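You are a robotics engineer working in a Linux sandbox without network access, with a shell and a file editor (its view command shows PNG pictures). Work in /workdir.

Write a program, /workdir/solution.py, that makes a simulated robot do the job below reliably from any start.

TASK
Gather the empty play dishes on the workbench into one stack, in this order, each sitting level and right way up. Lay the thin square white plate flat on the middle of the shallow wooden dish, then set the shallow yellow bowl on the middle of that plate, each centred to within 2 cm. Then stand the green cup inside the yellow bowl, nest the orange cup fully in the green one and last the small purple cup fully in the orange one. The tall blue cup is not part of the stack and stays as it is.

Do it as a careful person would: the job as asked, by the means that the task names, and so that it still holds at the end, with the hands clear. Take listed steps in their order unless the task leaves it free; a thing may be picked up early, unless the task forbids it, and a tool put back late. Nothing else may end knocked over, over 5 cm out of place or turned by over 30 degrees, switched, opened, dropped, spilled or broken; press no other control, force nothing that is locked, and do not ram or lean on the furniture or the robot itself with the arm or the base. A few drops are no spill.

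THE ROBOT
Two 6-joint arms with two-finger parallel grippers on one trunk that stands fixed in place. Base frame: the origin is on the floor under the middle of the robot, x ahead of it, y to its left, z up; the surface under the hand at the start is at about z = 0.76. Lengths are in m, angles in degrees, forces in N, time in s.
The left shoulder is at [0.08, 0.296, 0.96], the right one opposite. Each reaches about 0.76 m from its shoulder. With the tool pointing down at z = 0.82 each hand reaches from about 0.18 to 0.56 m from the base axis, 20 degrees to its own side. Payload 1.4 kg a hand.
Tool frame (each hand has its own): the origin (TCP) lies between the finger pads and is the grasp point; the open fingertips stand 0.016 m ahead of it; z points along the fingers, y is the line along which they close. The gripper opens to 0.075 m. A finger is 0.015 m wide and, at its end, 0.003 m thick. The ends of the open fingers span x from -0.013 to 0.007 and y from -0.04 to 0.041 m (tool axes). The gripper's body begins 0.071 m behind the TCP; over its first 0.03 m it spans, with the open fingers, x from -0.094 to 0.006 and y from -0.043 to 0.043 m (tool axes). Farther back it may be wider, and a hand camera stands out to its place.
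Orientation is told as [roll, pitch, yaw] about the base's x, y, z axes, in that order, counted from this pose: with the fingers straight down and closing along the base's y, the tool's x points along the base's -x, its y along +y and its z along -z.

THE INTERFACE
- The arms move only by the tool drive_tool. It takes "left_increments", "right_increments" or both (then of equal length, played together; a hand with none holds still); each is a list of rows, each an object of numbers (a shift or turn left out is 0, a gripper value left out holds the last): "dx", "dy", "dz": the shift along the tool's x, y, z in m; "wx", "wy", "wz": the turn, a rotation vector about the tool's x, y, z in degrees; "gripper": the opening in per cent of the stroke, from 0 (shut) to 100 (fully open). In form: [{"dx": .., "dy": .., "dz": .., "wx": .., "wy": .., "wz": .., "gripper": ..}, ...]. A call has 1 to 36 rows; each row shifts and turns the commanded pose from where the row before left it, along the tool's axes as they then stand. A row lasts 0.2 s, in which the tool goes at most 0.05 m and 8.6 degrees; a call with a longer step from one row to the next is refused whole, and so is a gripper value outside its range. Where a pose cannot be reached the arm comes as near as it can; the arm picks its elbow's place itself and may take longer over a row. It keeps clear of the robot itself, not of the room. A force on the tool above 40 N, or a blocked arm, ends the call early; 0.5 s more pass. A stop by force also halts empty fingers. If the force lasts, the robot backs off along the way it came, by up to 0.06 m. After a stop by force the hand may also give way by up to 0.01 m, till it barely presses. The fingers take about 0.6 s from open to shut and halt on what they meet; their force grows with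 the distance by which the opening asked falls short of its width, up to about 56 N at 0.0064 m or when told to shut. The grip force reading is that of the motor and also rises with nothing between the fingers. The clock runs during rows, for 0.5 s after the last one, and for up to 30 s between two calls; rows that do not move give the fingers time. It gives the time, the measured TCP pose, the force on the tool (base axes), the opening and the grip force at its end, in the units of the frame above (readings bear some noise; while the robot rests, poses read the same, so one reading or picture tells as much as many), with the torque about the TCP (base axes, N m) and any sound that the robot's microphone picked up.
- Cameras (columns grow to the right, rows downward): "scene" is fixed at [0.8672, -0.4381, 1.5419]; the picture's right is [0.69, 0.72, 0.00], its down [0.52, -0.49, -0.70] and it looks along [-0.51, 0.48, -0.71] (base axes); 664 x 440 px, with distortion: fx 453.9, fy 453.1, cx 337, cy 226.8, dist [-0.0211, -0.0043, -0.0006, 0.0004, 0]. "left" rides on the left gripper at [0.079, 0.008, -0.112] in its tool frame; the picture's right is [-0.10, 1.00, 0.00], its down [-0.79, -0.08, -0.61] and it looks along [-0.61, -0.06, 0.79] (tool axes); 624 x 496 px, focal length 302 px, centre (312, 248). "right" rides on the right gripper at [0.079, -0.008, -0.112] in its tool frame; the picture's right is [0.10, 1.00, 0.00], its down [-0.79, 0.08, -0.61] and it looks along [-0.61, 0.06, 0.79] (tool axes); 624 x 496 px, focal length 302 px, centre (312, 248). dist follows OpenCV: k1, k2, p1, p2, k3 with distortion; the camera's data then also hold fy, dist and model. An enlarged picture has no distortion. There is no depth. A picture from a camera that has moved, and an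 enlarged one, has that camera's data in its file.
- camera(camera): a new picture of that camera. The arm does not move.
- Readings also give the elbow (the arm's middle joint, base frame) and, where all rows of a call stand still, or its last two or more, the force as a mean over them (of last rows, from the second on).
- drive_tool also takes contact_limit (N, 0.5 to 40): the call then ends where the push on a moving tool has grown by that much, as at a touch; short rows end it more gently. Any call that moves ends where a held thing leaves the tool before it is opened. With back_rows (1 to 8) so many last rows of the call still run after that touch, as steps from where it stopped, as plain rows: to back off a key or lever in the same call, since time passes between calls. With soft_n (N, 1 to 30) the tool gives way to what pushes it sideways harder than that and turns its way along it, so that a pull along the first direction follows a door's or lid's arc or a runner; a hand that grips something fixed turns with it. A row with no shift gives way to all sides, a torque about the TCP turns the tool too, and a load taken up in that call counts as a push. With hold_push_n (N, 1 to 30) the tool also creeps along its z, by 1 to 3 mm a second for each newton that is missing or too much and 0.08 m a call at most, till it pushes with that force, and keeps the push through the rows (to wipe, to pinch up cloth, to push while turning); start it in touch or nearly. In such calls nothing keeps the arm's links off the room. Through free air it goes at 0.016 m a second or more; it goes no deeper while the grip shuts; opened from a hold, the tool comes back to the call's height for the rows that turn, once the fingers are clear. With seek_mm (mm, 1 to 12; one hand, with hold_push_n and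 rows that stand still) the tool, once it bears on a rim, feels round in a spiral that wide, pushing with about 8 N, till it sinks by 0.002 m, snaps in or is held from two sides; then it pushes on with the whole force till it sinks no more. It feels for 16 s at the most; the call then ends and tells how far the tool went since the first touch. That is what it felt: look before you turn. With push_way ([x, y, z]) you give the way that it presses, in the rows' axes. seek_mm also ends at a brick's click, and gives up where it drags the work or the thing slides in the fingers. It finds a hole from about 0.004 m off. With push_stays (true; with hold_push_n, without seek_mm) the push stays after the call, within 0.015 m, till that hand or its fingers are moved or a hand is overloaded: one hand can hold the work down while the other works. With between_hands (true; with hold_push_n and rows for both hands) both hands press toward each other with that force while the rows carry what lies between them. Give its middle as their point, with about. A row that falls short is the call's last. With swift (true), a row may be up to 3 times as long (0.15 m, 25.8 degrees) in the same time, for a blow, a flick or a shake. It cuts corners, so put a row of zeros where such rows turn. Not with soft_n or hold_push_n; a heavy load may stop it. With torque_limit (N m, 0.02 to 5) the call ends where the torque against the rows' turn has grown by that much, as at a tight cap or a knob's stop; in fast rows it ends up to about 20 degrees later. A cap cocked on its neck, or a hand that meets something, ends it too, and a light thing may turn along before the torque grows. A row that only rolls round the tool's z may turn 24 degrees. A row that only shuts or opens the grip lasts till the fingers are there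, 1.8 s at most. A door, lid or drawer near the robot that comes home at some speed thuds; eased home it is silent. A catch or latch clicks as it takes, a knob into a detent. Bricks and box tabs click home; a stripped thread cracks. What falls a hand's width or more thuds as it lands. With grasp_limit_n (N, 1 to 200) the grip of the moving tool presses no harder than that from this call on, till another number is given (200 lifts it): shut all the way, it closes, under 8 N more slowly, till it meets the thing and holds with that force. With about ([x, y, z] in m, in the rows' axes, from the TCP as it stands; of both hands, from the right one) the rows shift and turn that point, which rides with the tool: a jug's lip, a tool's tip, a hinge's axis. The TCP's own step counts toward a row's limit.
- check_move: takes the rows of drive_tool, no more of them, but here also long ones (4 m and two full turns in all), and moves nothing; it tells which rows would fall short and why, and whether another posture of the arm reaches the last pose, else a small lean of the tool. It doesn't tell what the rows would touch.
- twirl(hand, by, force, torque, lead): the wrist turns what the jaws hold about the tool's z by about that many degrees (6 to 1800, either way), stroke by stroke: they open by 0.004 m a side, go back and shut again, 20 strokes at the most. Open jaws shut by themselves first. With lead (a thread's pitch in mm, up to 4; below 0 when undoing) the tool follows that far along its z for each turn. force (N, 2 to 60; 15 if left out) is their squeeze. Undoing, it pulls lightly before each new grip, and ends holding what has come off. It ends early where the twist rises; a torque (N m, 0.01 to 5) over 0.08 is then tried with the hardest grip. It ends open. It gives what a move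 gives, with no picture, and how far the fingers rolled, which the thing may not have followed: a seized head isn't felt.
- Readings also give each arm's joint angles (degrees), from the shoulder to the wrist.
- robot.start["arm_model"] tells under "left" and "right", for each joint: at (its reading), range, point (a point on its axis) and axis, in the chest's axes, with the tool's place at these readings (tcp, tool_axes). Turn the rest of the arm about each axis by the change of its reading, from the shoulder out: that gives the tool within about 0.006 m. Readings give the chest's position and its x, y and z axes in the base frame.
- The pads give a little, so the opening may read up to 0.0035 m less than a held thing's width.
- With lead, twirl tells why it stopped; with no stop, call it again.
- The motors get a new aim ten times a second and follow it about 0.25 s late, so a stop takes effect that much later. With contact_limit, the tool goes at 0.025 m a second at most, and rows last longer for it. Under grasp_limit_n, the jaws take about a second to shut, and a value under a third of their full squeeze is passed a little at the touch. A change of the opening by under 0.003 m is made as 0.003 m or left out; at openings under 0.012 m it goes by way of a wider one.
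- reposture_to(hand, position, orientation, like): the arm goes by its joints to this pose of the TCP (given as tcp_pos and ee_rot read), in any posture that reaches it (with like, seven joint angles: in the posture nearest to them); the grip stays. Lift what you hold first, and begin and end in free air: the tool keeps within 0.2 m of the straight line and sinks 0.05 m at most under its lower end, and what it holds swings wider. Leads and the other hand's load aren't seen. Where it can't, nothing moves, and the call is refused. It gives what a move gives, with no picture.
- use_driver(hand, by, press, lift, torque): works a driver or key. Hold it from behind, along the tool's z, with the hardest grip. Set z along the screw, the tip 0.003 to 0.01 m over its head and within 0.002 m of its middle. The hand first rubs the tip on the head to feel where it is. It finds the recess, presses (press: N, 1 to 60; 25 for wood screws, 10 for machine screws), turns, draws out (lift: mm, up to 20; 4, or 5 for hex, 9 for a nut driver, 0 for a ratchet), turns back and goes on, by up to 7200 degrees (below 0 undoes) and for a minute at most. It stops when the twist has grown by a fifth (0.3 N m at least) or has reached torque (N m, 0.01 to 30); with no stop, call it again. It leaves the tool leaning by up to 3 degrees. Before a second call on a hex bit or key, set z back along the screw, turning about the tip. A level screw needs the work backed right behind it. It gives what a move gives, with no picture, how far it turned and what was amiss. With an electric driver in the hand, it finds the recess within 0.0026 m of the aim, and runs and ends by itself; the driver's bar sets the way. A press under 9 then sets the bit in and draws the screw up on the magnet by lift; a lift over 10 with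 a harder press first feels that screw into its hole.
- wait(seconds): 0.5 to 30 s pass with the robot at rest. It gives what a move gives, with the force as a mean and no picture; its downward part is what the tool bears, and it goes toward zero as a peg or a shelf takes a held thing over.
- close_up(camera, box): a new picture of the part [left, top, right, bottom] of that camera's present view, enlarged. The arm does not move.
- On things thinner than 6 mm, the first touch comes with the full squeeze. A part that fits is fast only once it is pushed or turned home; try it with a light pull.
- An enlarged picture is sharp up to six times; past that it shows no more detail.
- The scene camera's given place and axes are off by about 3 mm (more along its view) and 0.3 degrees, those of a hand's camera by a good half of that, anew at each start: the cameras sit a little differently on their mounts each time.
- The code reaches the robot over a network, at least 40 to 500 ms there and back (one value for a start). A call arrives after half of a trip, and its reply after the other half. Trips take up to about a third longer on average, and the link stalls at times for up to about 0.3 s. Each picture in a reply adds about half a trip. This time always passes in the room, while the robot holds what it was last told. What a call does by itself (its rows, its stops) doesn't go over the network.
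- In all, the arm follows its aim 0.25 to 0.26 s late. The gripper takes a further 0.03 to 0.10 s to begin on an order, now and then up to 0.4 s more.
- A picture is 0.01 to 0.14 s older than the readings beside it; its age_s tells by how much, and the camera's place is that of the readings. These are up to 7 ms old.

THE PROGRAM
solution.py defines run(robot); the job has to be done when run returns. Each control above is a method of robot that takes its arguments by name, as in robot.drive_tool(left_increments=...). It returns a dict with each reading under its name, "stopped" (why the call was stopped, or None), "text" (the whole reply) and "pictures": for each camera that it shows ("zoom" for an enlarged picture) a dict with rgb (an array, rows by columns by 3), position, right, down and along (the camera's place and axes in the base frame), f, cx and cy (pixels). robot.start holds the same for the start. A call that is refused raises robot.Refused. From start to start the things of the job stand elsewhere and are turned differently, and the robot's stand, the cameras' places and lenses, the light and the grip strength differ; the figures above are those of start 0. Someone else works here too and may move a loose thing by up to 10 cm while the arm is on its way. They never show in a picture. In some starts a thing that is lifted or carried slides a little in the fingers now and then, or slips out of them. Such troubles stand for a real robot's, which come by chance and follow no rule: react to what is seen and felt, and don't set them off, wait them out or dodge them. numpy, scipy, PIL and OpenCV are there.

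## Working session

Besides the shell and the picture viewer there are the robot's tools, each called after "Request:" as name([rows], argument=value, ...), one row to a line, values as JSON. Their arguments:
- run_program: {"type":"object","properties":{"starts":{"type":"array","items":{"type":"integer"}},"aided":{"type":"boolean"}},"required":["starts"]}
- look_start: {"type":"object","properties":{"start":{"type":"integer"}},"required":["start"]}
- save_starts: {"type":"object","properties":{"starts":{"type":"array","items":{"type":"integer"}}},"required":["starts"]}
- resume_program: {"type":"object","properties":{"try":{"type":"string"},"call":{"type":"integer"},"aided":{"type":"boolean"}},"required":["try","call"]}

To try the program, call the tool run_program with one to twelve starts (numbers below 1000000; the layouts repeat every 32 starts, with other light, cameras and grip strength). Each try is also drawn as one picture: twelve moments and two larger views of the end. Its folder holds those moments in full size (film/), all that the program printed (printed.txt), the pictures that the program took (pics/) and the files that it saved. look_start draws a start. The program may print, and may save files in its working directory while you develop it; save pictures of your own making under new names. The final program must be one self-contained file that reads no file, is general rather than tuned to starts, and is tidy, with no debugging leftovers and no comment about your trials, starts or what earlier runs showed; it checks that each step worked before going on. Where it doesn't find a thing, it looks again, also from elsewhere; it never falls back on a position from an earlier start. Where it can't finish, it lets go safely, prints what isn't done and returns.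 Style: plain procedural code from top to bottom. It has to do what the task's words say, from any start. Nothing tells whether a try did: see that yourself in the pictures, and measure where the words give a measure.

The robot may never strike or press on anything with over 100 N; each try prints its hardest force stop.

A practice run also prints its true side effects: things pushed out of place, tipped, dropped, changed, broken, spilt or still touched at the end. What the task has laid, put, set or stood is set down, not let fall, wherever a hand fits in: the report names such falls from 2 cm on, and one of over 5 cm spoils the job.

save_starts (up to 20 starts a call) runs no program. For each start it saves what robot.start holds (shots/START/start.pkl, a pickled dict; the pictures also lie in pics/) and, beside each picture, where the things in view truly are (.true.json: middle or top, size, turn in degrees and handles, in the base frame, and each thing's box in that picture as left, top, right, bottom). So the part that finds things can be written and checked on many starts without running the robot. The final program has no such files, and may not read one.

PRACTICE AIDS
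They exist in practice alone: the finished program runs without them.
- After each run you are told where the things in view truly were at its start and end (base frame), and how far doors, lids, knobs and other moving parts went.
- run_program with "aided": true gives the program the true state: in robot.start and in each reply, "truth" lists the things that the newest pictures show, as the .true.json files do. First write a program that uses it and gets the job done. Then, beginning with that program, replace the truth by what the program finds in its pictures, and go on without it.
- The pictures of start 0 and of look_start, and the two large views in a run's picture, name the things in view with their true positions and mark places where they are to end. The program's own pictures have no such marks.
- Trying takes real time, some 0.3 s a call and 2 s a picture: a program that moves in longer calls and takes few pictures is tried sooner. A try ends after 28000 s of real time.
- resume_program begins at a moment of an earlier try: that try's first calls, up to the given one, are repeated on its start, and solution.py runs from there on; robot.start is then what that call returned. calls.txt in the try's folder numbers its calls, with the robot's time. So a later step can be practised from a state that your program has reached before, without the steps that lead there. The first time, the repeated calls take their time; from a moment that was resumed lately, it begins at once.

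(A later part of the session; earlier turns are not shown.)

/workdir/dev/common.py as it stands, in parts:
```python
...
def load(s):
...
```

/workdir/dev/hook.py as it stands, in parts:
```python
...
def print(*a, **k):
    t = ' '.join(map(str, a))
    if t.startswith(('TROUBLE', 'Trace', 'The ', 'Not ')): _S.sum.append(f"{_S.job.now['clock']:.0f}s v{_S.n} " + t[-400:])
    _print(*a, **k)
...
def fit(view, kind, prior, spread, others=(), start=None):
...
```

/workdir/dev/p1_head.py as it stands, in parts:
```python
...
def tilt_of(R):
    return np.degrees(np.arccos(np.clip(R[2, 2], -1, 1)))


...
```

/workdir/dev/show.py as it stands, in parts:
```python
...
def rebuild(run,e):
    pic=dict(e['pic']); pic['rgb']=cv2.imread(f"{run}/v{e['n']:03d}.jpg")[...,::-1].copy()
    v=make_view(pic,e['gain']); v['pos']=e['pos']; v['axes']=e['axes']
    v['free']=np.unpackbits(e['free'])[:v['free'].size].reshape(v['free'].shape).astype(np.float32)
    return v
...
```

```bash
cd /workdir; cut -c1-230 runs/008_start0/printed.txt | head -150; ls runs/008_start0; cat dev/show.py
```

```text
   5.3 park:travel l rows 23 at [ 284.6  525.4 1069.5] miss [-1.8 -1.   0.7] F [-0.3 -1.5 -1.9] open 75.0 gf 0.1 q [45  0 85 70  1  0] 
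  10.9 park:travel r rows 24 at [ 286.3 -526.2 1070.2] miss [-0.1  0.2  1.4] F [ 0.2  0.  -1.6] open 75.0 gf 0.0 q [-45   0  85  70   0   0] 
  v002 pick_out   plate  a 0.93 s 1.00 dp [-0.7  3.1 -0.5] dr [-0.1 -0.  -0.2] | true [ 550. -250.  862.] tilt 0 err [ 5.3 -4.9 -0.5]
  v003 pick_out   dish   a 0.82 s 1.00 dp [ 2.3  0.1 -0. ] dr [-0.  -0.  -0.6] | true [529. 137. 766.] tilt 0 err [ 7.3 -6.9 -0.5]
  v001 still_ther plate  a 0.98 s 1.00 dp [-0.1  0.1 -0. ] dr [ 0. -0.  0.] | true [ 550. -250.  862.] tilt 0 err [ 5.2 -4.9 -0. ]
  v004 pick_out   bowl   a 0.87 s 1.00 dp [1.7 0.7 0.2] dr [ 0.2 -0.2  2.8] | true [577. 416. 781.] tilt 0 err [ 8.6 -9.3 -0.3]
  v005 pick_out   green  a 0.88 s 1.00 dp [ 3.3 -3.5 -0.2] dr [ 0.  -0.1  5.4] | true [402. 419. 790.] tilt 0 err [ 9.2 -8.5 -0.2]
  v006 pick_out   orange a 0.85 s 1.00 dp [ 1.1  0.6 -0.1] dr [-0.1 -0.2  6.7] | true [393.  41. 788.] tilt 0 err [ 8.  -6.3 -0.1]
  v007 pick_out   purple a 0.84 s 1.00 dp [ 1.8 -2.6 -0.1] dr [-0.  -0.1 16.1] | true [445. 303. 786.] tilt 0 err [ 8.7 -7.6 -0.1]
  29.0 take_plate:travel l rows 53 at [ 494.9 -170.1  948.2] miss [ 0.7 -0.7  1.2] F [-2.   1.9  1.9] open 75.0 gf 0.1 q [-38  50  91 -44 -23 -87] 
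  v008 sight      plate  a 0.68 s 0.80 dp [-0.5  0.6  2. ] dr [ 1.5 -1.3 -2. ] | true [ 550. -250.  862.] tilt 0 err [ 4.7 -4.3  2. ]
  v008 sight      plate  a 0.67 s 0.80 dp [-0.6  7.8  4. ] dr [ 1.9 -0.7 -1.7] | true [ 550. -250.  862.] tilt 0 err [ 0.6 -1.1  4. ]
     error left [ 2.5  1.7 -2.9] [-1.5  1.3  0. ]
  32.1 take_plate:reach l rows 9 at [ 496.7 -168.4  887.4] miss [-0.6 -1.1  0.4] F [-4.2  2.9  2.8] open 75.0 gf 0.2 q [-38  59  90 -52 -24 -86] 
  v009 sight      plate  a 0.71 s 1.00 dp [ 0.6  0.8 -0.1] dr [-0.4  0.4  0.1] | true [ 550. -250.  862.] tilt 0 err [ 5.9 -4.1 -0.1]
     error left [ 1.6  0.7 -2.7] [-1.1  0.9 -0. ]
  34.1 take_plate:reach l rows 4 at [ 505.5 -184.   889.4] miss [-1.   1.   2.4] F [-3.7  4.4  2.2] open 75.0 gf 0.0 q [-38  62  83 -48 -24 -86] 
  v010 sight      plate  a 0.76 s 1.00 dp [0.3 0.3 0.2] dr [-0.6  0.4  0.1] | true [ 550. -250.  862.] tilt 0 err [ 5.6 -4.5  0.2]
     error left [ 1.1  0.1 -2.5] [-0.5  0.5 -0. ]
  36.3 take_plate:reach l rows 5 at [ 516.  -199.6  887. ] miss [ 2.  -0.4  0. ] F [-4.2  4.3  1.6] open 75.0 gf 0.0 q [-39  65  76 -44 -23 -86] 
  37.9 take_plate:reach l rows 4 at [ 519.7 -211.7  887.3] miss [-0.9 -0.2  0.3] F [-3.9  5.5  3.2] open 75.0 gf 0.0 q [-39  67  71 -42 -23 -87] 
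  v011 sight      plate  a 0.75 s 1.00 dp [ 0.  -0.3  0.6] dr [-0.3  0.2  0.1] | true [ 550. -250.  862.] tilt 0 err [ 5.2 -5.1  0.6]
     error left [ 1.   0.3 -3. ] [-0.2  0.2 -0. ]
  39.9 take_plate:grip l rows 4 at [ 520.2 -211.8  884.2] miss [-0.4 -0.3 -2.8] F [-2.6  2.9  2.2] open 52.2 gf 0.0 q [-39  68  71 -42 -23 -87] 
  42.6 take_plate:grip l rows 8 at [ 520.  -212.   884.1] miss [-0.6 -0.5 -2.9] F [-2.3  2.   1.7] open 3.0 gf 56.0 q [-39  68  71 -42 -23 -87] 
  44.6 take_plate:drive l rows 6 at [ 519.9 -211.3  914.8] miss [-0.1  0.7 -4.3] F [ 4.4 -3.5 -2.1] open 3.0 gf 56.1 q [-39  63  72 -37 -23 -87] 
  51.6 lay_plate:travel l rows 31 at [502.4 144.3 879.3] miss [ 0.9 -0.7  1.8] F [-0.1 -0.2  1.5] open 3.0 gf 56.1 q [ -7  30  99  18 -33 -14] 
  v012 watch_plat plate  a 0.99 s 0.90 dp [-1.4 -4.6 -2.6] dr [-0.8 -0.7 -2. ] | true [528. 108. 847.] tilt 54 err [ 3.7 -1.8 -6.1]
  v012 watch_plat plate  a 0.99 s 0.90 dp [-1.4 -4.6 -2.6] dr [-0.8 -0.7 -2. ] | true [528. 108. 847.] tilt 54 err [ 3.7 -1.8 -6.1]
     error left [ 0.3 -2.8 -6.5] [-1.1 -0.5 -2. ]
  v012 watch_plat dish   a 0.79 s 0.70 dp [-0.1  0.  -0. ] dr [-0.  -0.   0.2] | true [529. 137. 766.] tilt 0 err [ 7.2 -6.9 -0.5]
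  53.8 lay_plate:reach l rows 4 at [499.8 144.  854.2] miss [-1.7 -0.9  0.7] F [-1.3 -0.9  1.4] open 3.0 gf 55.4 q [ -7  32 102  13 -32 -16] 
  55.0 lay_plate:reach l rows 2 at [500.9 145.5 852.6] miss [-0.6  0.6 -0.9] F [-5.1 -0.3 -0.3] open 3.0 gf 55.8 q [ -7  32 101  14 -32 -16] 
  v013 watch_plat plate  a 0.99 s 0.88 dp [ 0.1  0.6 -0.7] dr [-0.3  0.1  0.2] | true [528. 114. 823.] tilt 54 err [ 3.5 -1.5 -7.1]
  v013 watch_plat plate  a 0.99 s 0.88 dp [ 0.1  0.6 -0.7] dr [-0.3  0.1  0.2] | true [528. 114. 823.] tilt 54 err [ 3.5 -1.5 -7.1]
     error left [ 0.3 -2.1 -7.3] [-1.3 -0.4 -1.8]
  v013 watch_plat dish   a 0.82 s 0.71 dp [-0.  0.  0.] dr [ 0.  -0.1  0.1] | true [529. 137. 766.] tilt 0 err [ 7.3 -6.9 -0.5]
  56.9 lay_plate:reach l rows 3 at [502.1 145.2 845.3] miss [0.6 0.2 0.8] F [-0.3  0.9  2.2] open 3.0 gf 56.6 q [ -7  33 102  13 -31 -16] 
  58.6 lay_plate:touch_down l rows 5 at [502.  145.2 836.4] miss [-0.1  0.   0.1] F [-0.2  0.3  1.7] open 3.0 gf 56.0 q [ -7  34 102  11 -31 -16] 
  60.4 lay_plate:touch_down l rows 5 at [504.9 144.8 830.4] miss [ 2.9 -0.4  3. ] F [-1.9  0.4  3.3] open 3.0 gf 55.6 q [ -7  35 103   9 -31 -16] 
  62.1 lay_plate:touch_down l rows 5 at [507.8 142.3 828.6] miss [ 2.9 -2.5  7.2] F [-2.4  0.9  4.8] open 2.9 gf 56.3 q [ -7  36 103   7 -32 -16] 
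     error left [ 0.3 -2.1  1.4] [-1.3 -0.4 -1.8]
  v014 watch_plat plate  a 0.86 s 0.88 dp [ 4.7 -4.  -0.1] dr [ 1.6 -0.8  0.3] | true [537. 111. 802.] tilt 54 err [ 6.9 -7.   0.6]
  v014 watch_plat plate  a 0.86 s 0.88 dp [ 4.7 -4.  -0.1] dr [ 1.6 -0.8  0.3] | true [537. 111. 802.] tilt 54 err [ 6.9 -7.   0.6]
     error left [ 4.3 -7.3  1.8] [ 0.3 -1.2 -1.5]
  v014 watch_plat dish   a 0.82 s 0.90 dp [ 0.1 -0.   0. ] dr [-0.1 -0.   0.2] | true [529. 137. 766.] tilt 0 err [ 7.4 -6.9 -0.5]
  64.1 lay_plate:drive l rows 3 at [510.8 138.8 840.1] miss [-1.   1.7 -5.6] F [-0.4 -0.3 -2.5] open 3.0 gf 56.1 q [ -7  35 102  10 -32 -15] 
  65.6 lay_plate:reach l rows 4 at [501.8 144.3 844.8] miss [ 0.4 -0.6  0.3] F [ 4.2 -0.6 -1.6] open 3.0 gf 56.4 q [ -6  34 104  10 -34 -15] 
  67.4 lay_plate:touch_down l rows 5 at [501.4 144.3 838. ] miss [-0.4  0.   2.2] F [0.8 0.2 2.6] open 3.0 gf 55.9 q [ -6  35 104   8 -35 -15] 
  69.2 lay_plate:touch_down l rows 5 at [504.1 140.9 835.7] miss [ 2.7 -3.4  6.7] F [-1.   0.3  4.1] open 2.9 gf 55.6 q [ -6  35 104   7 -35 -16] 
     error left [ 4.3 -7.3  2.7] [ 0.3 -1.2 -1.5]
  v015 watch_plat plate  a 0.87 s 0.88 dp [ 0.2 -1.  -0.1] dr [0.3 0.  0. ] | true [528. 113. 800.] tilt 51 err [ 7.5 -7.8  2.2]
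  v015 watch_plat plate  a 0.87 s 0.88 dp [ 0.2 -1.  -0.1] dr [0.3 0.  0. ] | true [528. 113. 800.] tilt 51 err [ 7.5 -7.8  2.2]
     error left [ 4.6 -8.5  2.9] [ 0.6 -1.2 -1.5]
  v015 watch_plat dish   a 0.82 s 0.87 dp [-0.  0.  0.] dr [-0.  -0.   0.1] | true [529. 137. 766.] tilt 0 err [ 7.2 -6.9 -0.5]
  71.0 lay_plate:drive l rows 3 at [504.8 140.8 842. ] miss [ 0.4  1.1 -2.8] F [ 2.8 -0.4 -2.2] open 3.0 gf 56.3 q [ -6  35 104   8 -35 -15] 
  72.4 lay_plate:reach l rows 3 at [502.  142.7 846.6] miss [ 0.5 -2.3  2.1] F [ 2.8 -0.7 -2.9] open 3.0 gf 56.1 q [ -6  34 104  10 -35 -15] 
  73.5 lay_plate:reach l rows 2 at [499.9 144.5 844.6] miss [-1.6 -0.5  0.1] F [-2.5 -0.1  1.2] open 3.0 gf 55.8 q [ -6  34 103  11 -34 -15] 
  75.3 lay_plate:touch_down l rows 5 at [501.8 145.1 839.2] miss [1.9 0.6 3.6] F [-3.  -0.2  2.4] open 2.9 gf 55.8 q [ -6  35 104   9 -35 -15] 
  77.0 lay_plate:touch_down l rows 5 at [505.1 143.6 836.7] miss [ 3.3 -1.5  6.5] F [0.  0.8 4.8] open 2.9 gf 56.0 q [ -6  35 104   7 -35 -15] 
     error left [ 4.6 -8.5  3.4] [ 0.6 -1.2 -1.5]
  v016 watch_plat plate  a 0.87 s 0.88 dp [-0.1 -1.4 -0.1] dr [-0.  -0.  -0.2] | true [528. 116. 800.] tilt 51 err [ 8.1 -8.1  2.3]
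  v016 watch_plat plate  a 0.87 s 0.88 dp [-0.1 -1.4 -0.1] dr [-0.  -0.  -0.2] | true [528. 116. 800.] tilt 51 err [ 8.1 -8.1  2.3]
     error left [ 4.5 -9.8  3.3] [ 0.6 -1.2 -1.7]
  v016 watch_plat dish   a 0.82 s 0.88 dp [0. 0. 0.] dr [-0.  -0.   0.1] | true [529. 137. 766.] tilt 0 err [ 7.3 -6.9 -0.5]
  79.0 lay_plate:drive l rows 3 at [503.3 142.7 839.6] miss [-1.7  0.4 -5.5] F [-0.2 -1.2 -2.4] open 3.0 gf 56.0 q [ -6  35 104   9 -35 -15] 
  82.3 lay_plate:grip l rows 11 at [504.8 144.9 840.8] miss [-0.2  2.6 -4.3] F [ 0.1 -0.5 -2. ] open 75.0 gf 0.0 q [ -6  35 104   9 -34 -15] 
  84.8 lay_plate:reach l rows 9 at [499.2 150.  811.8] miss [-4.2 -3.4 -1.9] F [-2.4 -0.3  2. ] open 75.0 gf 0.0 q [ -5  39 105   6 -36 -14] 
  86.1 lay_plate:reach l rows 3 at [505.4 153.3 815. ] miss [ 2.  -0.1  1.3] F [ 4.9 -0.4 -3.1] open 75.0 gf 0.1 q [ -4  38 105   5 -35 -14] 
  87.3 lay_plate:reach l rows 2 at [505.  153.9 815.3] miss [1.6 0.5 1.6] F [ 2.  -0.6 -2.5] open 75.0 gf 0.1 q [ -4  38 104   6 -35 -14] 
  88.4 lay_plate:reach l rows 2 at [502.  154.2 812.7] miss [-1.4  0.8 -1. ] F [-0.8 -0.5  1.9] open 75.0 gf 0.0 q [ -4  38 105   6 -35 -14] 
  90.7 lay_plate:drive l rows 8 at [508.4 179.9 814.6] miss [-1.1 -0.9 -1.1] F [-4.2 -0.7  1.9] open 75.0 gf 0.1 q [ -1  39 102  10 -37 -10] 
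  92.5 lay_plate:drive l rows 5 at [511.3 185.9 866.2] miss [0.7 0.3 0.5] F [-0.5 -0.9 -2.4] open 75.0 gf 0.0 q [  0  34  98  20 -37  -9] 
 100.0 park:travel l rows 34 at [ 285.6  526.1 1066.6] miss [-0.8 -0.3 -2.2] F [ 0.   0.1 -2.6] open 75.0 gf 0.2 q [47  1 85 70  0  0] 
  v018 still_ther dish   a 0.81 s 1.00 dp [-0.1  0.  -0.1] dr [-0.1 -0.   0.2] | true [529. 137. 766.] tilt 0 err [ 7.2 -6.9 -0.6]
  v018 still_ther plate  a 0.22 s 1.00 dp [ 0.2  1.9 -0.3] dr [-0.  -0.2  2.8] | true [528. 124. 766.] tilt 0 err [ 8.5  7.9 -0.3]
  v019 pick_out   plate  a 0.42 s 1.00 dp [ 4.   1.7 -0. ] dr [-0.   0.   0.5] | true [528. 124. 766.] tilt 0 err [ 56.  -68.3  96. ]
  v020 pick_out   plate  a 0.49 s 1.00 dp [ 3.1 -1.1 -0. ] dr [-0.  -0.  -0.1] | true [528. 124. 766.] tilt 0 err [-164.9  164.9   96. ]
  v021 pick_out   plate  a 0.24 s 1.00 dp [ 0.1 -0.8  0. ] dr [ 0.  -0.  -1.8] | true [528. 124. 766.] tilt 0 err [-251.9 -374.8   96. ]
  v022 pick_out   plate  a 0.30 s 1.00 dp [-10.9  -0.2   0.1] dr [ 0.  -0.  19.7] | true [528. 124. 766.] tilt 0 err [-398.9 -282.2   96.1]
  v023 pick_out   plate  a 0.97 s 1.00 dp [ 0.8  0.3 -0.9] dr [-0.3 -0.2  0.8] | true [528. 124. 766.] tilt 0 err [ 4.8 -1.7 -4.9]
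  v017 still_ther bowl   a 0.89 s 1.00 dp [0.3 1.9 0.1] dr [-0.  -0.  17.6] | true [577. 416. 781.] tilt 0 err [ 8.9 -7.4 -0.4]
  v017 still_ther green  a 0.88 s 0.93 dp [ 0.9 -1.8 -0.1] dr [ 0.  -0.  16.7] | true [402. 419. 790.] tilt 0 err [ 10.2 -10.3  -0.1]
  v017 still_ther orange a 0.96 s 1.00 dp [ 0.8 -0.8 -0.1] dr [ 0.  -0.   0.2] | true [393.  41. 788.] tilt 0 err [ 9.  -7.1 -0.1]
  v017 still_ther purple a 0.90 s 1.00 dp [ 0.3 -0.5 -0. ] dr [ 0.  -0.   8.4] | true [445. 303. 786.] tilt 0 err [ 9.1 -8.1 -0. ]
  v018 seated     plate  a 0.96 s 1.00 dp [-1.2  1.9 -3.6] dr [-1.2 -0.6 -0. ] | true [528. 124. 766.] tilt 0 err [ 3.6  0.3 -7.6]
plate off [-3.4 -7.8  0. ] high -7.590545049861119 tilt 1.2993375385421695
 110.9 take_vessel:travel l rows 25 at [508.2 406.6 868.6] miss [-1.8  1.5 -1. ] F [-0.8  0.6  1.6] open 30.1 gf 0.0 q [ 22  33  91  39  -7 -71] 
  v024 sight      bowl   a 0.87 s 0.94 dp [-2.2 -8.1  2. ] dr [ 1.4 -0.2 16.8] | true [577. 416. 781.] tilt 0 err [  6.7 -16.    1.5]
  v024 sight      bowl   a 0.87 s 0.94 dp [-2.5  3.9  2.3] dr [ 1.5 -0.1 18.6] | true [577. 416. 781.] tilt 0 err [  6.5 -16.    1.8]
     error left [6.7 0.9 1.1] [-0.8 -1.3 -1.6]
 113.4 take_vessel:reach l rows 5 at [534.8 404.6 827.1] miss [-0.9 -0.7 -0.1] F [-4.5 -1.2  0.2] open 30.1 gf 0.0 q [ 19  40  90  33  -5 -73] 
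  v025 sight      bowl   a 0.83 s 0.90 dp [ 1.1  1.5 -0.2] dr [ 0.2  0.1 -0.4] | true [577. 416. 781.] tilt 0 err [10.  -6.  -0.7]
     error left [ 5.5 -0.4  1.2] [-1.  -1.4 -1.6]
 115.7 take_vessel:reach l rows 5 at [537.1 405.5 799.9] miss [1.5 0.2 0.8] F [0.4 0.3 2.2] open 30.1 gf 0.1 q [ 19  43  92  27  -5 -74] 
  v026 sight      bowl   a 0.76 s 0.89 dp [ 0.4  0.6 -1. ] dr [ 0.3  0.  19.4] | true [577. 416. 781.] tilt 0 err [ 9.4 -6.9 -1.5]
     error left [ 5.1 -0.8  2.2] [-1.3 -1.4 -1.6]
 117.6 take_vessel:reach l rows 2 at [534.6 405.  798.3] miss [-1.1 -0.2 -0.9] F [-4.5 -1.   0.4] open 30.1 gf 0.0 q [ 19  43  91  28  -4 -73] 
 119.8 take_vessel:grip l rows 5 at [535.3 405.  798.6] miss [-0.4 -0.2 -0.6] F [-3.8 -1.3  0.9] open 4.5 gf 55.8 q [ 19  43  91  28  -4 -73] 
 121.5 take_vessel:drive l rows 5 at [533.7 404.7 820. ] miss [-1.6 -0.3 -3.6] F [ 3.5  1.1 -2.7] open 4.5 gf 55.6 q [ 19  41  90  32  -4 -73] 
  v027 check_hold bowl   a 0.81 s 0.73 dp [ 1.1 -0.2  0.4] dr [ 0.   0.9 16.7] | true [577. 415. 801.] tilt 1 err [ 8.6 -6.8  1.1]
 129.6 stack_vessel:travel l rows 34 at [539.5 103.9 830.9] miss [2.5 0.5 3.5] F [-0.4  0.2  0.6] open 4.5 gf 56.0 q [-15  57  57  53 -14 -43] 
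  v028 check_hold bowl   a 0.84 s 0.71 dp [0.  2.2 0.8] dr [0.2 0.3 3.9] | true [562.  65. 811.] tilt 1 err [ 3.  -4.8  3.7]
  v028 sight      plate  a 0.94 s 0.85 dp [ 4.2 -3.8  5.1] dr [ 0.4  0.1 -2.4] | true [528. 124. 766.] tilt 0 err [ 9.  -5.5  1.1]
  v028 sight      plate  a 0.94 s 0.85 dp [0.2 0.2 5.1] dr [ 0.4  0.1 -1.6] | true [528. 124. 766.] tilt 0 err [ 9.  -5.5  1.1]
     error left [ 0.8  3.5 -2.8] [-1.7 -1.5 -1.6]
 133.5 stack_vessel:travel l rows 12 at [506.2 166.3 819.1] miss [-1.2  0.1 -2.2] F [-4.4 -0.1  0.9] open 4.5 gf 56.1 q [ -9  48  76  46 -15 -37] 
  v029 check_hold bowl   a 0.75 s 0.72 dp [ 0.7 -1.2 -1. ] dr [ 0.1 -0.2  1.2] | true [532. 121. 804.] tilt 2 err [ 0.1  0.1 -1.8]
  v029 sight      plate  a 0.75 s 0.67 dp [-1.1  0.2  0.9] dr [-0.1 -0.   0.1] | true [528. 124. 766.] tilt 0 err [ 3.7 -1.5 -3.1]
     error left [ 1.9  3.2 -3.6] [-1.6 -1.5 -1.6]
 135.2 stack_vessel:reach l rows 2 at [507.9 167.4 818.2] miss [ 1.2 -0.1  1.9] F [ 3.9 -1.4 -1.2] open 4.5 gf 55.9 q [ -8  48  76  45 -15 -36] 
 136.3 stack_vessel:reach l rows 2 at [506.6 167.5 816.2] miss [-0.1 -0.  -0.1] F [ 5.  -0.4 -0.8] open 4.5 gf 56.5 q [ -8  48  77  45 -15 -36] 
  v030 check_hold bowl   a 0.76 s 0.72 dp [ 0.9 -0.4 -1. ] dr [ 0.  -0.3 -0.1] | true [531. 123. 802.] tilt 1 err [ 2.6 -1.1 -3.5]
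  v030 sight      plate  a 0.81 s 0.62 dp [-0.3  0.2  1. ] dr [-0.1  0.   0.1] | true [528. 124. 766.] tilt 0 err [ 4.5 -1.5 -3. ]
     error left [ 2.2  2.9 -4.5] [-1.5 -1.5 -1.6]
  v031 check_hold bowl   a 0.78 s 0.72 dp [ 1.1 -0.8 -0.9] dr [ 0.  -0.4  0. ] | true [531. 123. 802.] tilt 1 err [ 3.8 -2.1 -5.4]
  v031 sight      plate  a 0.80 s 0.63 dp [-0.1  0.1  0.2] dr [-0. -0.  0.] | true [528. 124. 766.] tilt 0 err [ 4.7 -1.6 -3.8]
     error left [ 2.3  2.8 -4.7] [-1.5 -1.5 -1.6]
 138.9 stack_vessel:reach l rows 3 at [505.3 167.9 809.7] miss [ 0.1 -0.8  1.2] F [-1.  -0.5  1.1] open 4.5 gf 55.8 q [ -8  48  77  44 -16 -36] 
 140.9 let_go:grip l rows 4 at [505.1 168.2 809. ] miss [-0.1 -0.5  0.5] F [-2.3 -0.1  0.4] open 25.9 gf 0.0 q [ -8  48  77  44 -16 -36] 
 142.8 let_go:drive l rows 6 at [504.2 168.5 847.2] miss [-0.9  0.3 -1.8] F [ 1.  -0.7 -1.5] open 25.9 gf 0.1 q [ -8  45  73  51 -16 -36] 
 150.6 park:travel l rows 35 at [ 287.5  527.4 1070.5] miss [1.2 1.  1.7] F [1.1 0.5 0.8] open 25.9 gf 0.0 q [44  0 84 71  3 -2] 
  v033 still_ther dish   a 0.81 s 0.69 dp [ 0.2 -0.4  0.3] dr [-0.  -0.1 -0.1] | true [529. 137. 766.] tilt 0 err [ 7.4 -7.2 -0.2]
  v033 still_ther plate  a 0.53 s 0.61 dp [-0.3  0.7 -0. ] dr [-0.  -0.   1.9] | true [528. 124. 766.] tilt 0 err [ 4.5 -1.  -4. ]
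  v034 pick_out   plate  a 0.49 s 1.00 dp [ 3.1 -1.1 -0. ] dr [-0.  -0.  -0.1] | true [528. 124. 766.] tilt 0 err [-164.9  164.9   96. ]
  v035 pick_out   plate  a 0.30 s 1.00 dp [-10.9   0.5   0.1] dr [ 0.  -0.  19.7] | true [528. 124. 766.] tilt 0 err [-398.9 -281.5   96.1]
  v036 pick_out   plate  a 0.23 s 1.00 dp [ 1.1 -1.2 -0. ] dr [ 0.  -0.  -1.8] | true [528. 124. 766.] tilt 0 err [-250.9 -375.2   96. ]
  v037 pick_out   plate  a 0.28 s 1.00 dp [-2.1  0.1  0. ] dr [ 0.   0.  -0.3] | true [528. 124. 766.] tilt 0 err [-398.1 -133.9   96. ]
  v038 pick_out   plate  a 0.24 s 1.00 dp [ 1.6  0.9 -0. ] dr [ 0.  -0.  -1.8] | true [528. 124. 766.] tilt 0 err [-346.4 -337.1   -4. ]
  v039 pick_out   plate  a 0.49 s 1.00 dp [ 3.7 -3.3 -0. ] dr [-0.  -0.  -0.1] | true [528. 124. 766.] tilt 0 err [-232.3  278.7   -4. ]
  v040 pick_out   plate  a 0.27 s 1.00 dp [1.4 5.7 0. ] dr [-0.   0.  -0.2] | true [528. 124. 766.] tilt 0 err [-234.6 -168.3   -4. ]
  v041 pick_out   plate  a 0.38 s 1.00 dp [-4.6 -3.6  0. ] dr [-0. -0. -0.] | true [528. 124. 766.] tilt 0 err [-336.6  278.4   -4. ]
 162.8 find:travel l rows 31 at [ 274.1  120.6 1049.7] miss [ 0.9 -0.5 -1.9] F [-2.7  2.7 -3.2] open 74.7 gf 0.0 q [-41   8  78  87   0  -2] 
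  v042 pick_out   plate  a 0.42 s 0.85 dp [-4.4 13.3 -0.3] dr [-0.  -0.  -5.3] | true [528. 124. 766.] tilt 0 err [-336.4 -696.7   95.7]
  v042 pick_out   plate  a 0.45 s 0.85 dp [ -0.6 -11.3   0.3] dr [ 0.  -0.  -4.6] | true [528. 124. 766.] tilt 0 err [-336.6 -689.3   96.3]
  v042 pick_out   plate  a 0.34 s 0.83 dp [ 3.1 -6.1  0.1] dr [ 0.  -0.   5.9] | true [528. 124. 766.] tilt 0 err [-340.9 -648.1   96.1]
  v042 pick_out   plate  a 0.23 s 0.81 dp [-6.4  1.2  0. ] dr [  0.   -0.  -12.3] | true [528. 124. 766.] tilt 0 err [-334.4 -740.8   96. ]
  v042 pick_out   plate  a 0.58 s 0.62 dp [-7.6 -3.9 -0. ] dr [0.  0.  9.8] | true [528. 124. 766.] tilt 0 err [ 172.4 -705.9   -4. ]
  v033 still_ther bowl   a 0.78 s 1.00 dp [ 4.8 -6.7 -0. ] dr [ 0.2 -0.1  9.8] | true [530. 123. 789.] tilt 0 err [ 7.6 -7.5 -0.5]
  v032 still_ther green  a 0.86 s 0.93 dp [ 0.2  0.  -0. ] dr [ 0.  -0.  -0.5] | true [402. 419. 790.] tilt 0 err [ 10.4 -10.3  -0. ]
  v032 still_ther orange a 0.96 s 1.00 dp [ 0.  -0.1 -0. ] dr [ 0.  -0.   0.2] | true [393.  41. 788.] tilt 0 err [ 9.  -7.2 -0. ]
  v032 still_ther purple a 0.90 s 1.00 dp [ 0.  -0.1 -0. ] dr [ 0.  -0.  -0.3] | true [445. 303. 786.] tilt 0 err [ 9.1 -8.2 -0. ]
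TROUBLE no hand can both take and lay the plate
 172.4 park:travel l rows 31 at [ 283.   526.5 1069.6] miss [-3.3  0.1  0.8] F [-1.1 -1.7 -2.7] open 74.7 gf 0.1 q [44 -1 84 71  3 -2] 
  v044 still_ther dish   a 0.82 s 0.75 dp [-0.1  0.1  0.4] dr [0.1 0.  0.1] | true [529. 137. 766.] tilt 0 err [ 7.3 -7.2 -0.1]
  v043 still_ther plate  a 0.00 s 0.00 dp [0. 0. 0.] dr [0. 0. 0.] | true [528. 124. 766.] tilt 0 err [ 172.4 -705.9   -4. ]
  v045 pick_out   plate  a 0.49 s 1.00 dp [ 3.1 -1.1 -0. ] dr [-0.  -0.  -0.1] | true [528. 124. 766.] tilt 0 err [-164.9  164.9   96. ]
  v046 pick_out   plate  a 0.30 s 1.00 dp [-10.9  -1.2   0.1] dr [ 0.  -0.  19.6] | true [528. 124. 766.] tilt 0 err [-398.9 -283.2   96.1]
  v047 pick_out   plate  a 0.23 s 1.00 dp [-0.  -0.7 -0. ] dr [ 0.  -0.  -1.8] | true [528. 124. 766.] tilt 0 err [-252.  -374.7   96. ]
  v048 pick_out   plate  a 0.14 s 1.00 dp [-1.9 -4.1 -0. ] dr [ 0.  -0.  -3.1] | true [528. 124. 766.] tilt 0 err [-393.9 -126.1   96. ]
calls.txt
film
film.png
fits.pkl
pics
printed.txt
solution.py
v001.jpg
v002.jpg
v003.jpg
v004.jpg
v005.jpg
v006.jpg
v007.jpg
v008.jpg
v009.jpg
v010.jpg
v011.jpg
v012.jpg
v013.jpg
v014.jpg
v015.jpg
v016.jpg
v017.jpg
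v018.jpg
v019.jpg
v020.jpg
v021.jpg
v022.jpg
v023.jpg
v024.jpg
v025.jpg
v026.jpg
v027.jpg
v028.jpg
v029.jpg
v030.jpg
v031.jpg
v032.jpg
v033.jpg
v034.jpg
v035.jpg
v036.jpg
v037.jpg
v038.jpg
v039.jpg
v040.jpg
v041.jpg
v042.jpg
v043.jpg
v044.jpg
v045.jpg
v046.jpg
v047.jpg
v048.jpg
v049.jpg
v050.jpg
v051.jpg
v052.jpg
v053.jpg
v054.jpg
v055.jpg
v056.jpg
v057.jpg
v058.jpg
v059.jpg
v060.jpg
v061.jpg
v062.jpg
v063.jpg
v064.jpg
v065.jpg
v066.jpg
v067.jpg
v068.jpg
v069.jpg
v070.jpg
v071.jpg
v072.jpg
v073.jpg
v074.jpg
v075.jpg
import sys,pickle,glob
for f in ('p1_head','p2_vision'): exec(open(f'/workdir/dev/{f}.py').read())
def rebuild(run,e):
    pic=dict(e['pic']); pic['rgb']=cv2.imread(f"{run}/v{e['n']:03d}.jpg")[...,::-1].copy()
    v=make_view(pic,e['gain']); v['pos']=e['pos']; v['axes']=e['axes']
    v['free']=np.unpackbits(e['free'])[:v['free'].size].reshape(v['free'].shape).astype(np.float32)
    return v
def draw(v,k,pose,img,others=(),col=None):
    try: P,N,W,w,s=outline(v,k,pose,others)
    except Exception: return
    for (x,y),ww in zip(project(v,P),W):
        cv2.circle(img,(int(x*16),int(y*16)),10,col or ((255,0,255) if ww else (0,255,255)),-1,cv2.LINE_AA,4)
def canvas(v,n):
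    img=(np.clip(v['image'],0,1)**0.8*255).astype(np.uint8).copy()
    cs,_=cv2.findContours((v['free']<0.5).astype(np.uint8),cv2.RETR_LIST,cv2.CHAIN_APPROX_SIMPLE); cv2.drawContours(img,cs,-1,(255,60,60),1)
    cv2.putText(img,str(n),(5,25),0,0.8,(255,255,255),2); return img
def save(tiles,name='/tmp/a.png',cols=3):
    H=max(t.shape[0] for t in tiles); W=max(t.shape[1] for t in tiles)
    tiles=[np.pad(t,((0,H-t.shape[0]),(0,W-t.shape[1]),(0,0))) for t in tiles]
    cols=min(cols,len(tiles)); tiles+=[tiles[0]*0]*(-len(tiles)%cols)
    cv2.imwrite(name,np.vstack([np.hstack(tiles[i:i+cols]) for i in range(0,len(tiles),cols)])[...,::-1])
if __name__=='__main__':
    run=glob.glob(f'/workdir/runs/{sys.argv[1]}*')[0]; log=pickle.load(open(run+'/fits.pkl','rb')); tiles=[]
    for n in map(int,sys.argv[2:]):
        es=[e for e in log if e['n']==n]
        if not es:
            img=cv2.imread(f"{run}/v{n:03d}.jpg")[...,::-1].copy(); cv2.putText(img,str(n),(5,25),0,0.8,(255,255,255),2); tiles.append(img); continue
        v=rebuild(run,es[0]); img=canvas(v,n)
        for k in set(e['kind'] for e in es):
            e=max([e for e in es if e['kind']==k],key=lambda e:e['result'][1]); draw(v,k,e['result'][0],img,e['others'])
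        tiles.append(img)
    save(tiles)
```

```bash
cd /workdir/dev; python3 show.py 008 12 14 16 18 23 33
```

```text
(no output)
```

View /tmp/a.png

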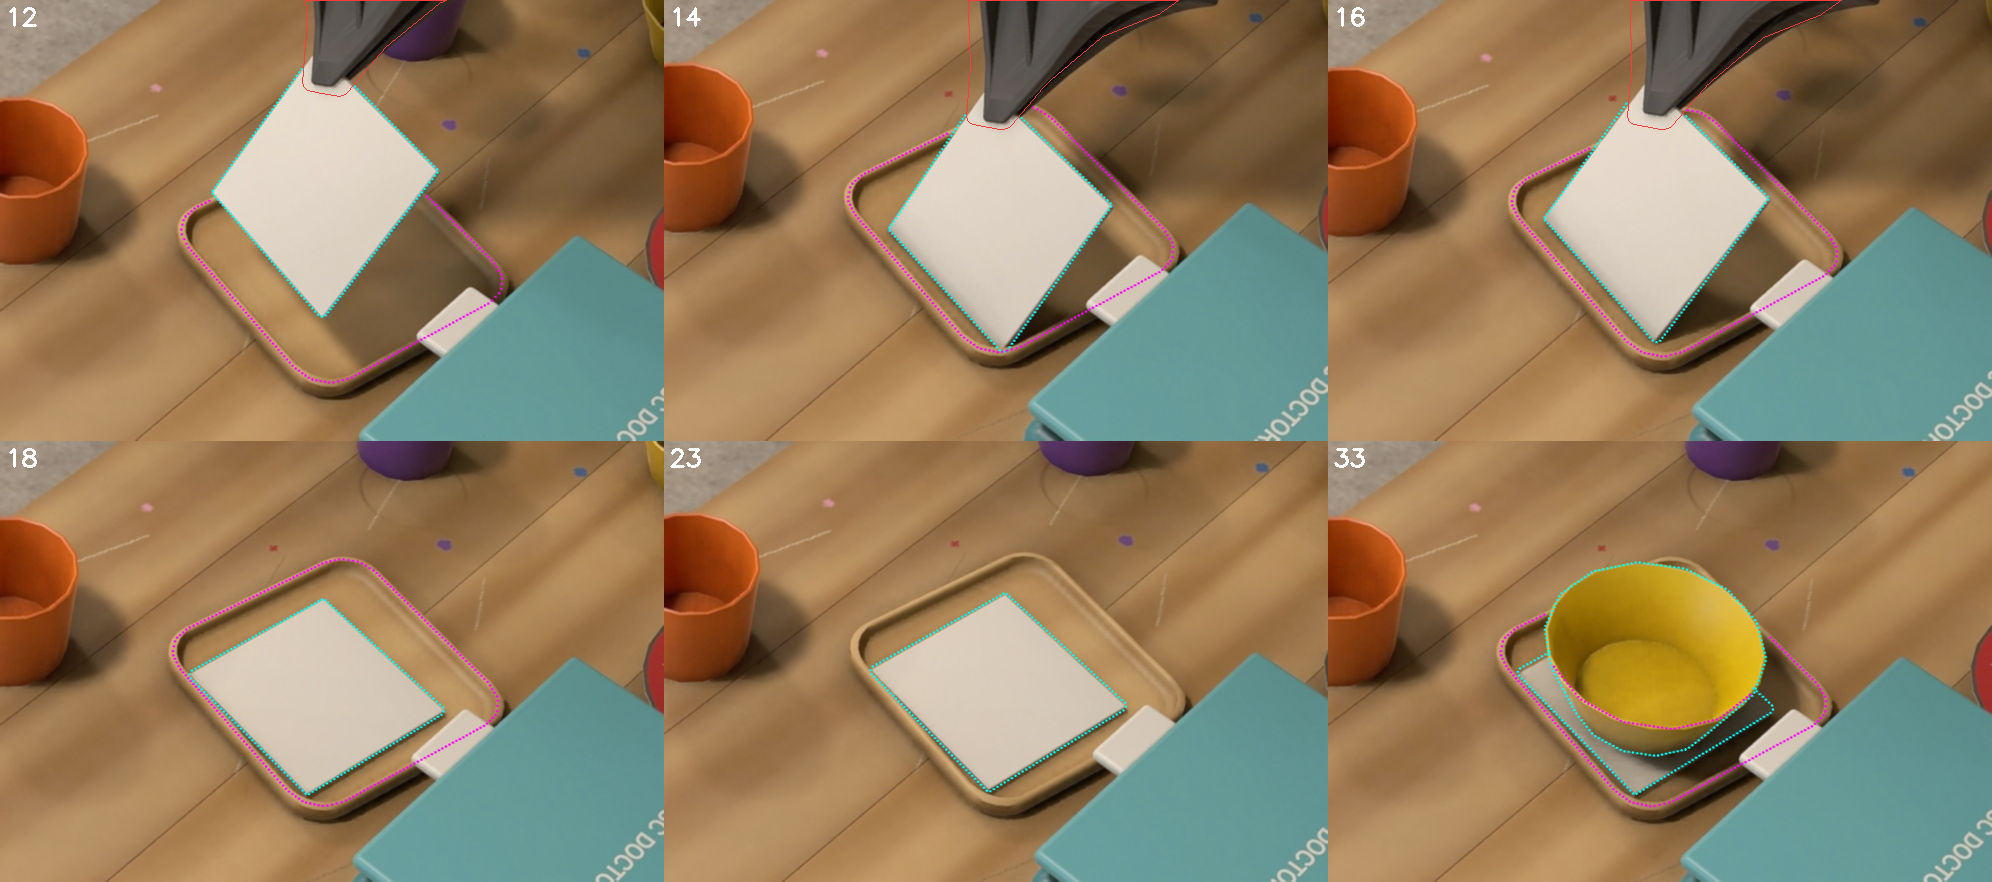

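```bash
cd /workdir/dev; cat > t10.py <<'EOF'
import sys
sys.argv=sys.argv[:1]+sys.argv[1:]
exec(open('show.py').read().split("if __name__")[0])
np.set_printoptions(precision=1, suppress=True, linewidth=200)
_outline=outline; _corners=corners
def top_corners(kind):
    c=_corners(kind)
    if kind=='plate': c=c.copy(); c[4:]=c[:4]*[0.98,0.98,1]
    return c
for run in sorted(glob.glob('/workdir/runs/00[6-8]*')):
    try: log=pickle.load(open(run+'/fits.pkl','rb'))
    except Exception: continue
    done=set()
    for e in log:
        if e['kind']!='plate' or e['result'][1]<0.6 or (e['n'],e['by']) in done or 'plate' not in e['T'] or e['n']>35: continue
        done.add((e['n'],e['by']))
        v=rebuild(run,e); out=[]
        for c in (_corners,top_corners):
            corners=c
            (p,R),a,s=fit(v,'plate',e['prior'],e['spread'],e['others'],e['start'])
            out.append(f"a {a:.2f} err {(p+R[:,2]*0.002-e['T']['plate']['centre'])*1000} tilt {tilt_of(R):.1f}")
        print(run[-10:],e['n'],e['by'],*out,'true tilt',e['T']['plate']['tilt'],sep=' | ')
EOF
python3 t10.py
```

```text
007_start0 | 2 | locate | a 0.94 err [ 4.9 -4.8 -1.4] tilt 0.1 | a 0.93 err [ 6.6 -5.7  0.5] tilt 0.2 | true tilt | 0
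007_start0 | 2 | first_survey | a 0.94 err [ 3.1 -3.7 -5.5] tilt 0.0 | a 0.93 err [ 7.4 -6.2  2.3] tilt 0.2 | true tilt | 0
007_start0 | 8 | sight | a 0.90 err [ 4.  -1.6  1.7] tilt 0.6 | a 0.85 err [-5.2  1.2  3.8] tilt 1.5 | true tilt | 0
007_start0 | 9 | sight | a 0.89 err [ 5.1 -4.6 -0.7] tilt 0.1 | a 0.66 err [ 4.4 -5.4 -2.7] tilt 1.5 | true tilt | 0
007_start0 | 10 | sight | a 0.87 err [ 4.7 -5.2  0.4] tilt 0.2 | a 0.74 err [ 4.2 -5.7 -1.6] tilt 1.2 | true tilt | 0
007_start0 | 11 | sight | a 0.91 err [ 5.5 -4.5  0.4] tilt 0.1 | a 0.49 err [ 4.9 -4.9 -3.4] tilt 0.0 | true tilt | 0
007_start0 | 12 | watch_plate | a 0.99 err [ 2.3  2.1 -5.7] tilt 59.5 | a 0.99 err [ 6.4 -2.4  0.9] tilt 59.1 | true tilt | 60
007_start0 | 13 | watch_plate | a 0.99 err [ 2.6  1.4 -6.1] tilt 60.8 | a 0.99 err [ 6.6 -2.9  0.6] tilt 60.3 | true tilt | 62
007_start0 | 14 | watch_plate | a 0.99 err [ 2.8  1.7 -7.3] tilt 61.0 | a 1.00 err [ 6.9 -2.8 -0.2] tilt 60.4 | true tilt | 62
007_start0 | 15 | check_stacked | a 0.93 err [ 4.8  0.1 -3.7] tilt 1.5 | a 0.42 err [9.8 8.4 0.1] tilt 0.2 | true tilt | 0
008_start0 | 2 | pick_out | a 0.93 err [ 5.3 -4.9 -0.5] tilt 0.1 | a 0.99 err [ 5.6 -5.4 -0.2] tilt 0.1 | true tilt | 0
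008_start0 | 1 | still_there | a 0.98 err [ 5.2 -4.8 -0. ] tilt 0.0 | a 1.00 err [ 6.1 -5.3  0. ] tilt 0.0 | true tilt | 0
008_start0 | 8 | sight | a 0.68 err [ 2.6 -3.1  2.9] tilt 2.0 | a 0.79 err [ 1.8 -1.5  1.7] tilt 1.7 | true tilt | 0
008_start0 | 9 | sight | a 0.70 err [ 5.8 -4.1 -0.1] tilt 0.5 | a 0.61 err [ 5.2 -4.5 -1.6] tilt 0.8 | true tilt | 0
008_start0 | 10 | sight | a 0.76 err [ 5.6 -4.5  0.2] tilt 0.7 | a 0.60 err [ 5.  -4.7 -1.3] tilt 0.8 | true tilt | 0
008_start0 | 11 | sight | a 0.75 err [ 5.2 -5.2  0.6] tilt 0.3 | a 0.59 err [ 4.8 -4.8 -1.1] tilt 1.1 | true tilt | 0
008_start0 | 12 | watch_plate | a 0.99 err [ 3.7 -1.8 -6.2] tilt 53.5 | a 1.00 err [ 6.  -3.5 -3.4] tilt 53.2 | true tilt | 54
008_start0 | 13 | watch_plate | a 0.99 err [ 3.4 -1.5 -7.1] tilt 53.8 | a 1.00 err [ 5.  -2.1 -5.7] tilt 53.2 | true tilt | 54
008_start0 | 14 | watch_plate | a 0.86 err [ 6.9 -7.   0.6] tilt 55.3 | a 0.96 err [ 7.6 -6.4  0.7] tilt 53.5 | true tilt | 54
008_start0 | 15 | watch_plate | a 0.85 err [ 7.4 -7.7  2.2] tilt 52.9 | a 0.99 err [ 8.3 -7.3  2.3] tilt 51.4 | true tilt | 51
008_start0 | 16 | watch_plate | a 0.87 err [ 7.8 -7.9  2.3] tilt 52.5 | a 0.99 err [ 8.8 -7.6  2.4] tilt 51.6 | true tilt | 51
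008_start0 | 23 | pick_out | a 0.97 err [ 4.8 -1.7 -4.9] tilt 0.4 | a 1.00 err [ 5.9 -3.6 -4.1] tilt 0.1 | true tilt | 0
008_start0 | 18 | seated | a 0.96 err [ 3.6  0.3 -7.6] tilt 1.3 | a 1.00 err [ 5.7 -3.1 -4.8] tilt 0.1 | true tilt | 0
008_start0 | 28 | sight | a 0.94 err [ 9.  -5.5  1.1] tilt 0.4 | a 0.94 err [ 8.1 -5.4  1.5] tilt 0.6 | true tilt | 0
008_start0 | 29 | sight | a 0.75 err [ 3.7 -1.5 -3.1] tilt 0.1 | a 0.70 err [ 2.6 -1.5 -4.5] tilt 0.2 | true tilt | 0
008_start0 | 30 | sight | a 0.81 err [ 4.6 -1.5 -3. ] tilt 0.1 | a 0.77 err [ 3.4 -1.5 -4.2] tilt 0.2 | true tilt | 0
008_start0 | 31 | sight | a 0.80 err [ 4.7 -1.6 -3.8] tilt 0.0 | a 0.78 err [ 3.5 -1.6 -4.9] tilt 0.2 | true tilt | 0
```

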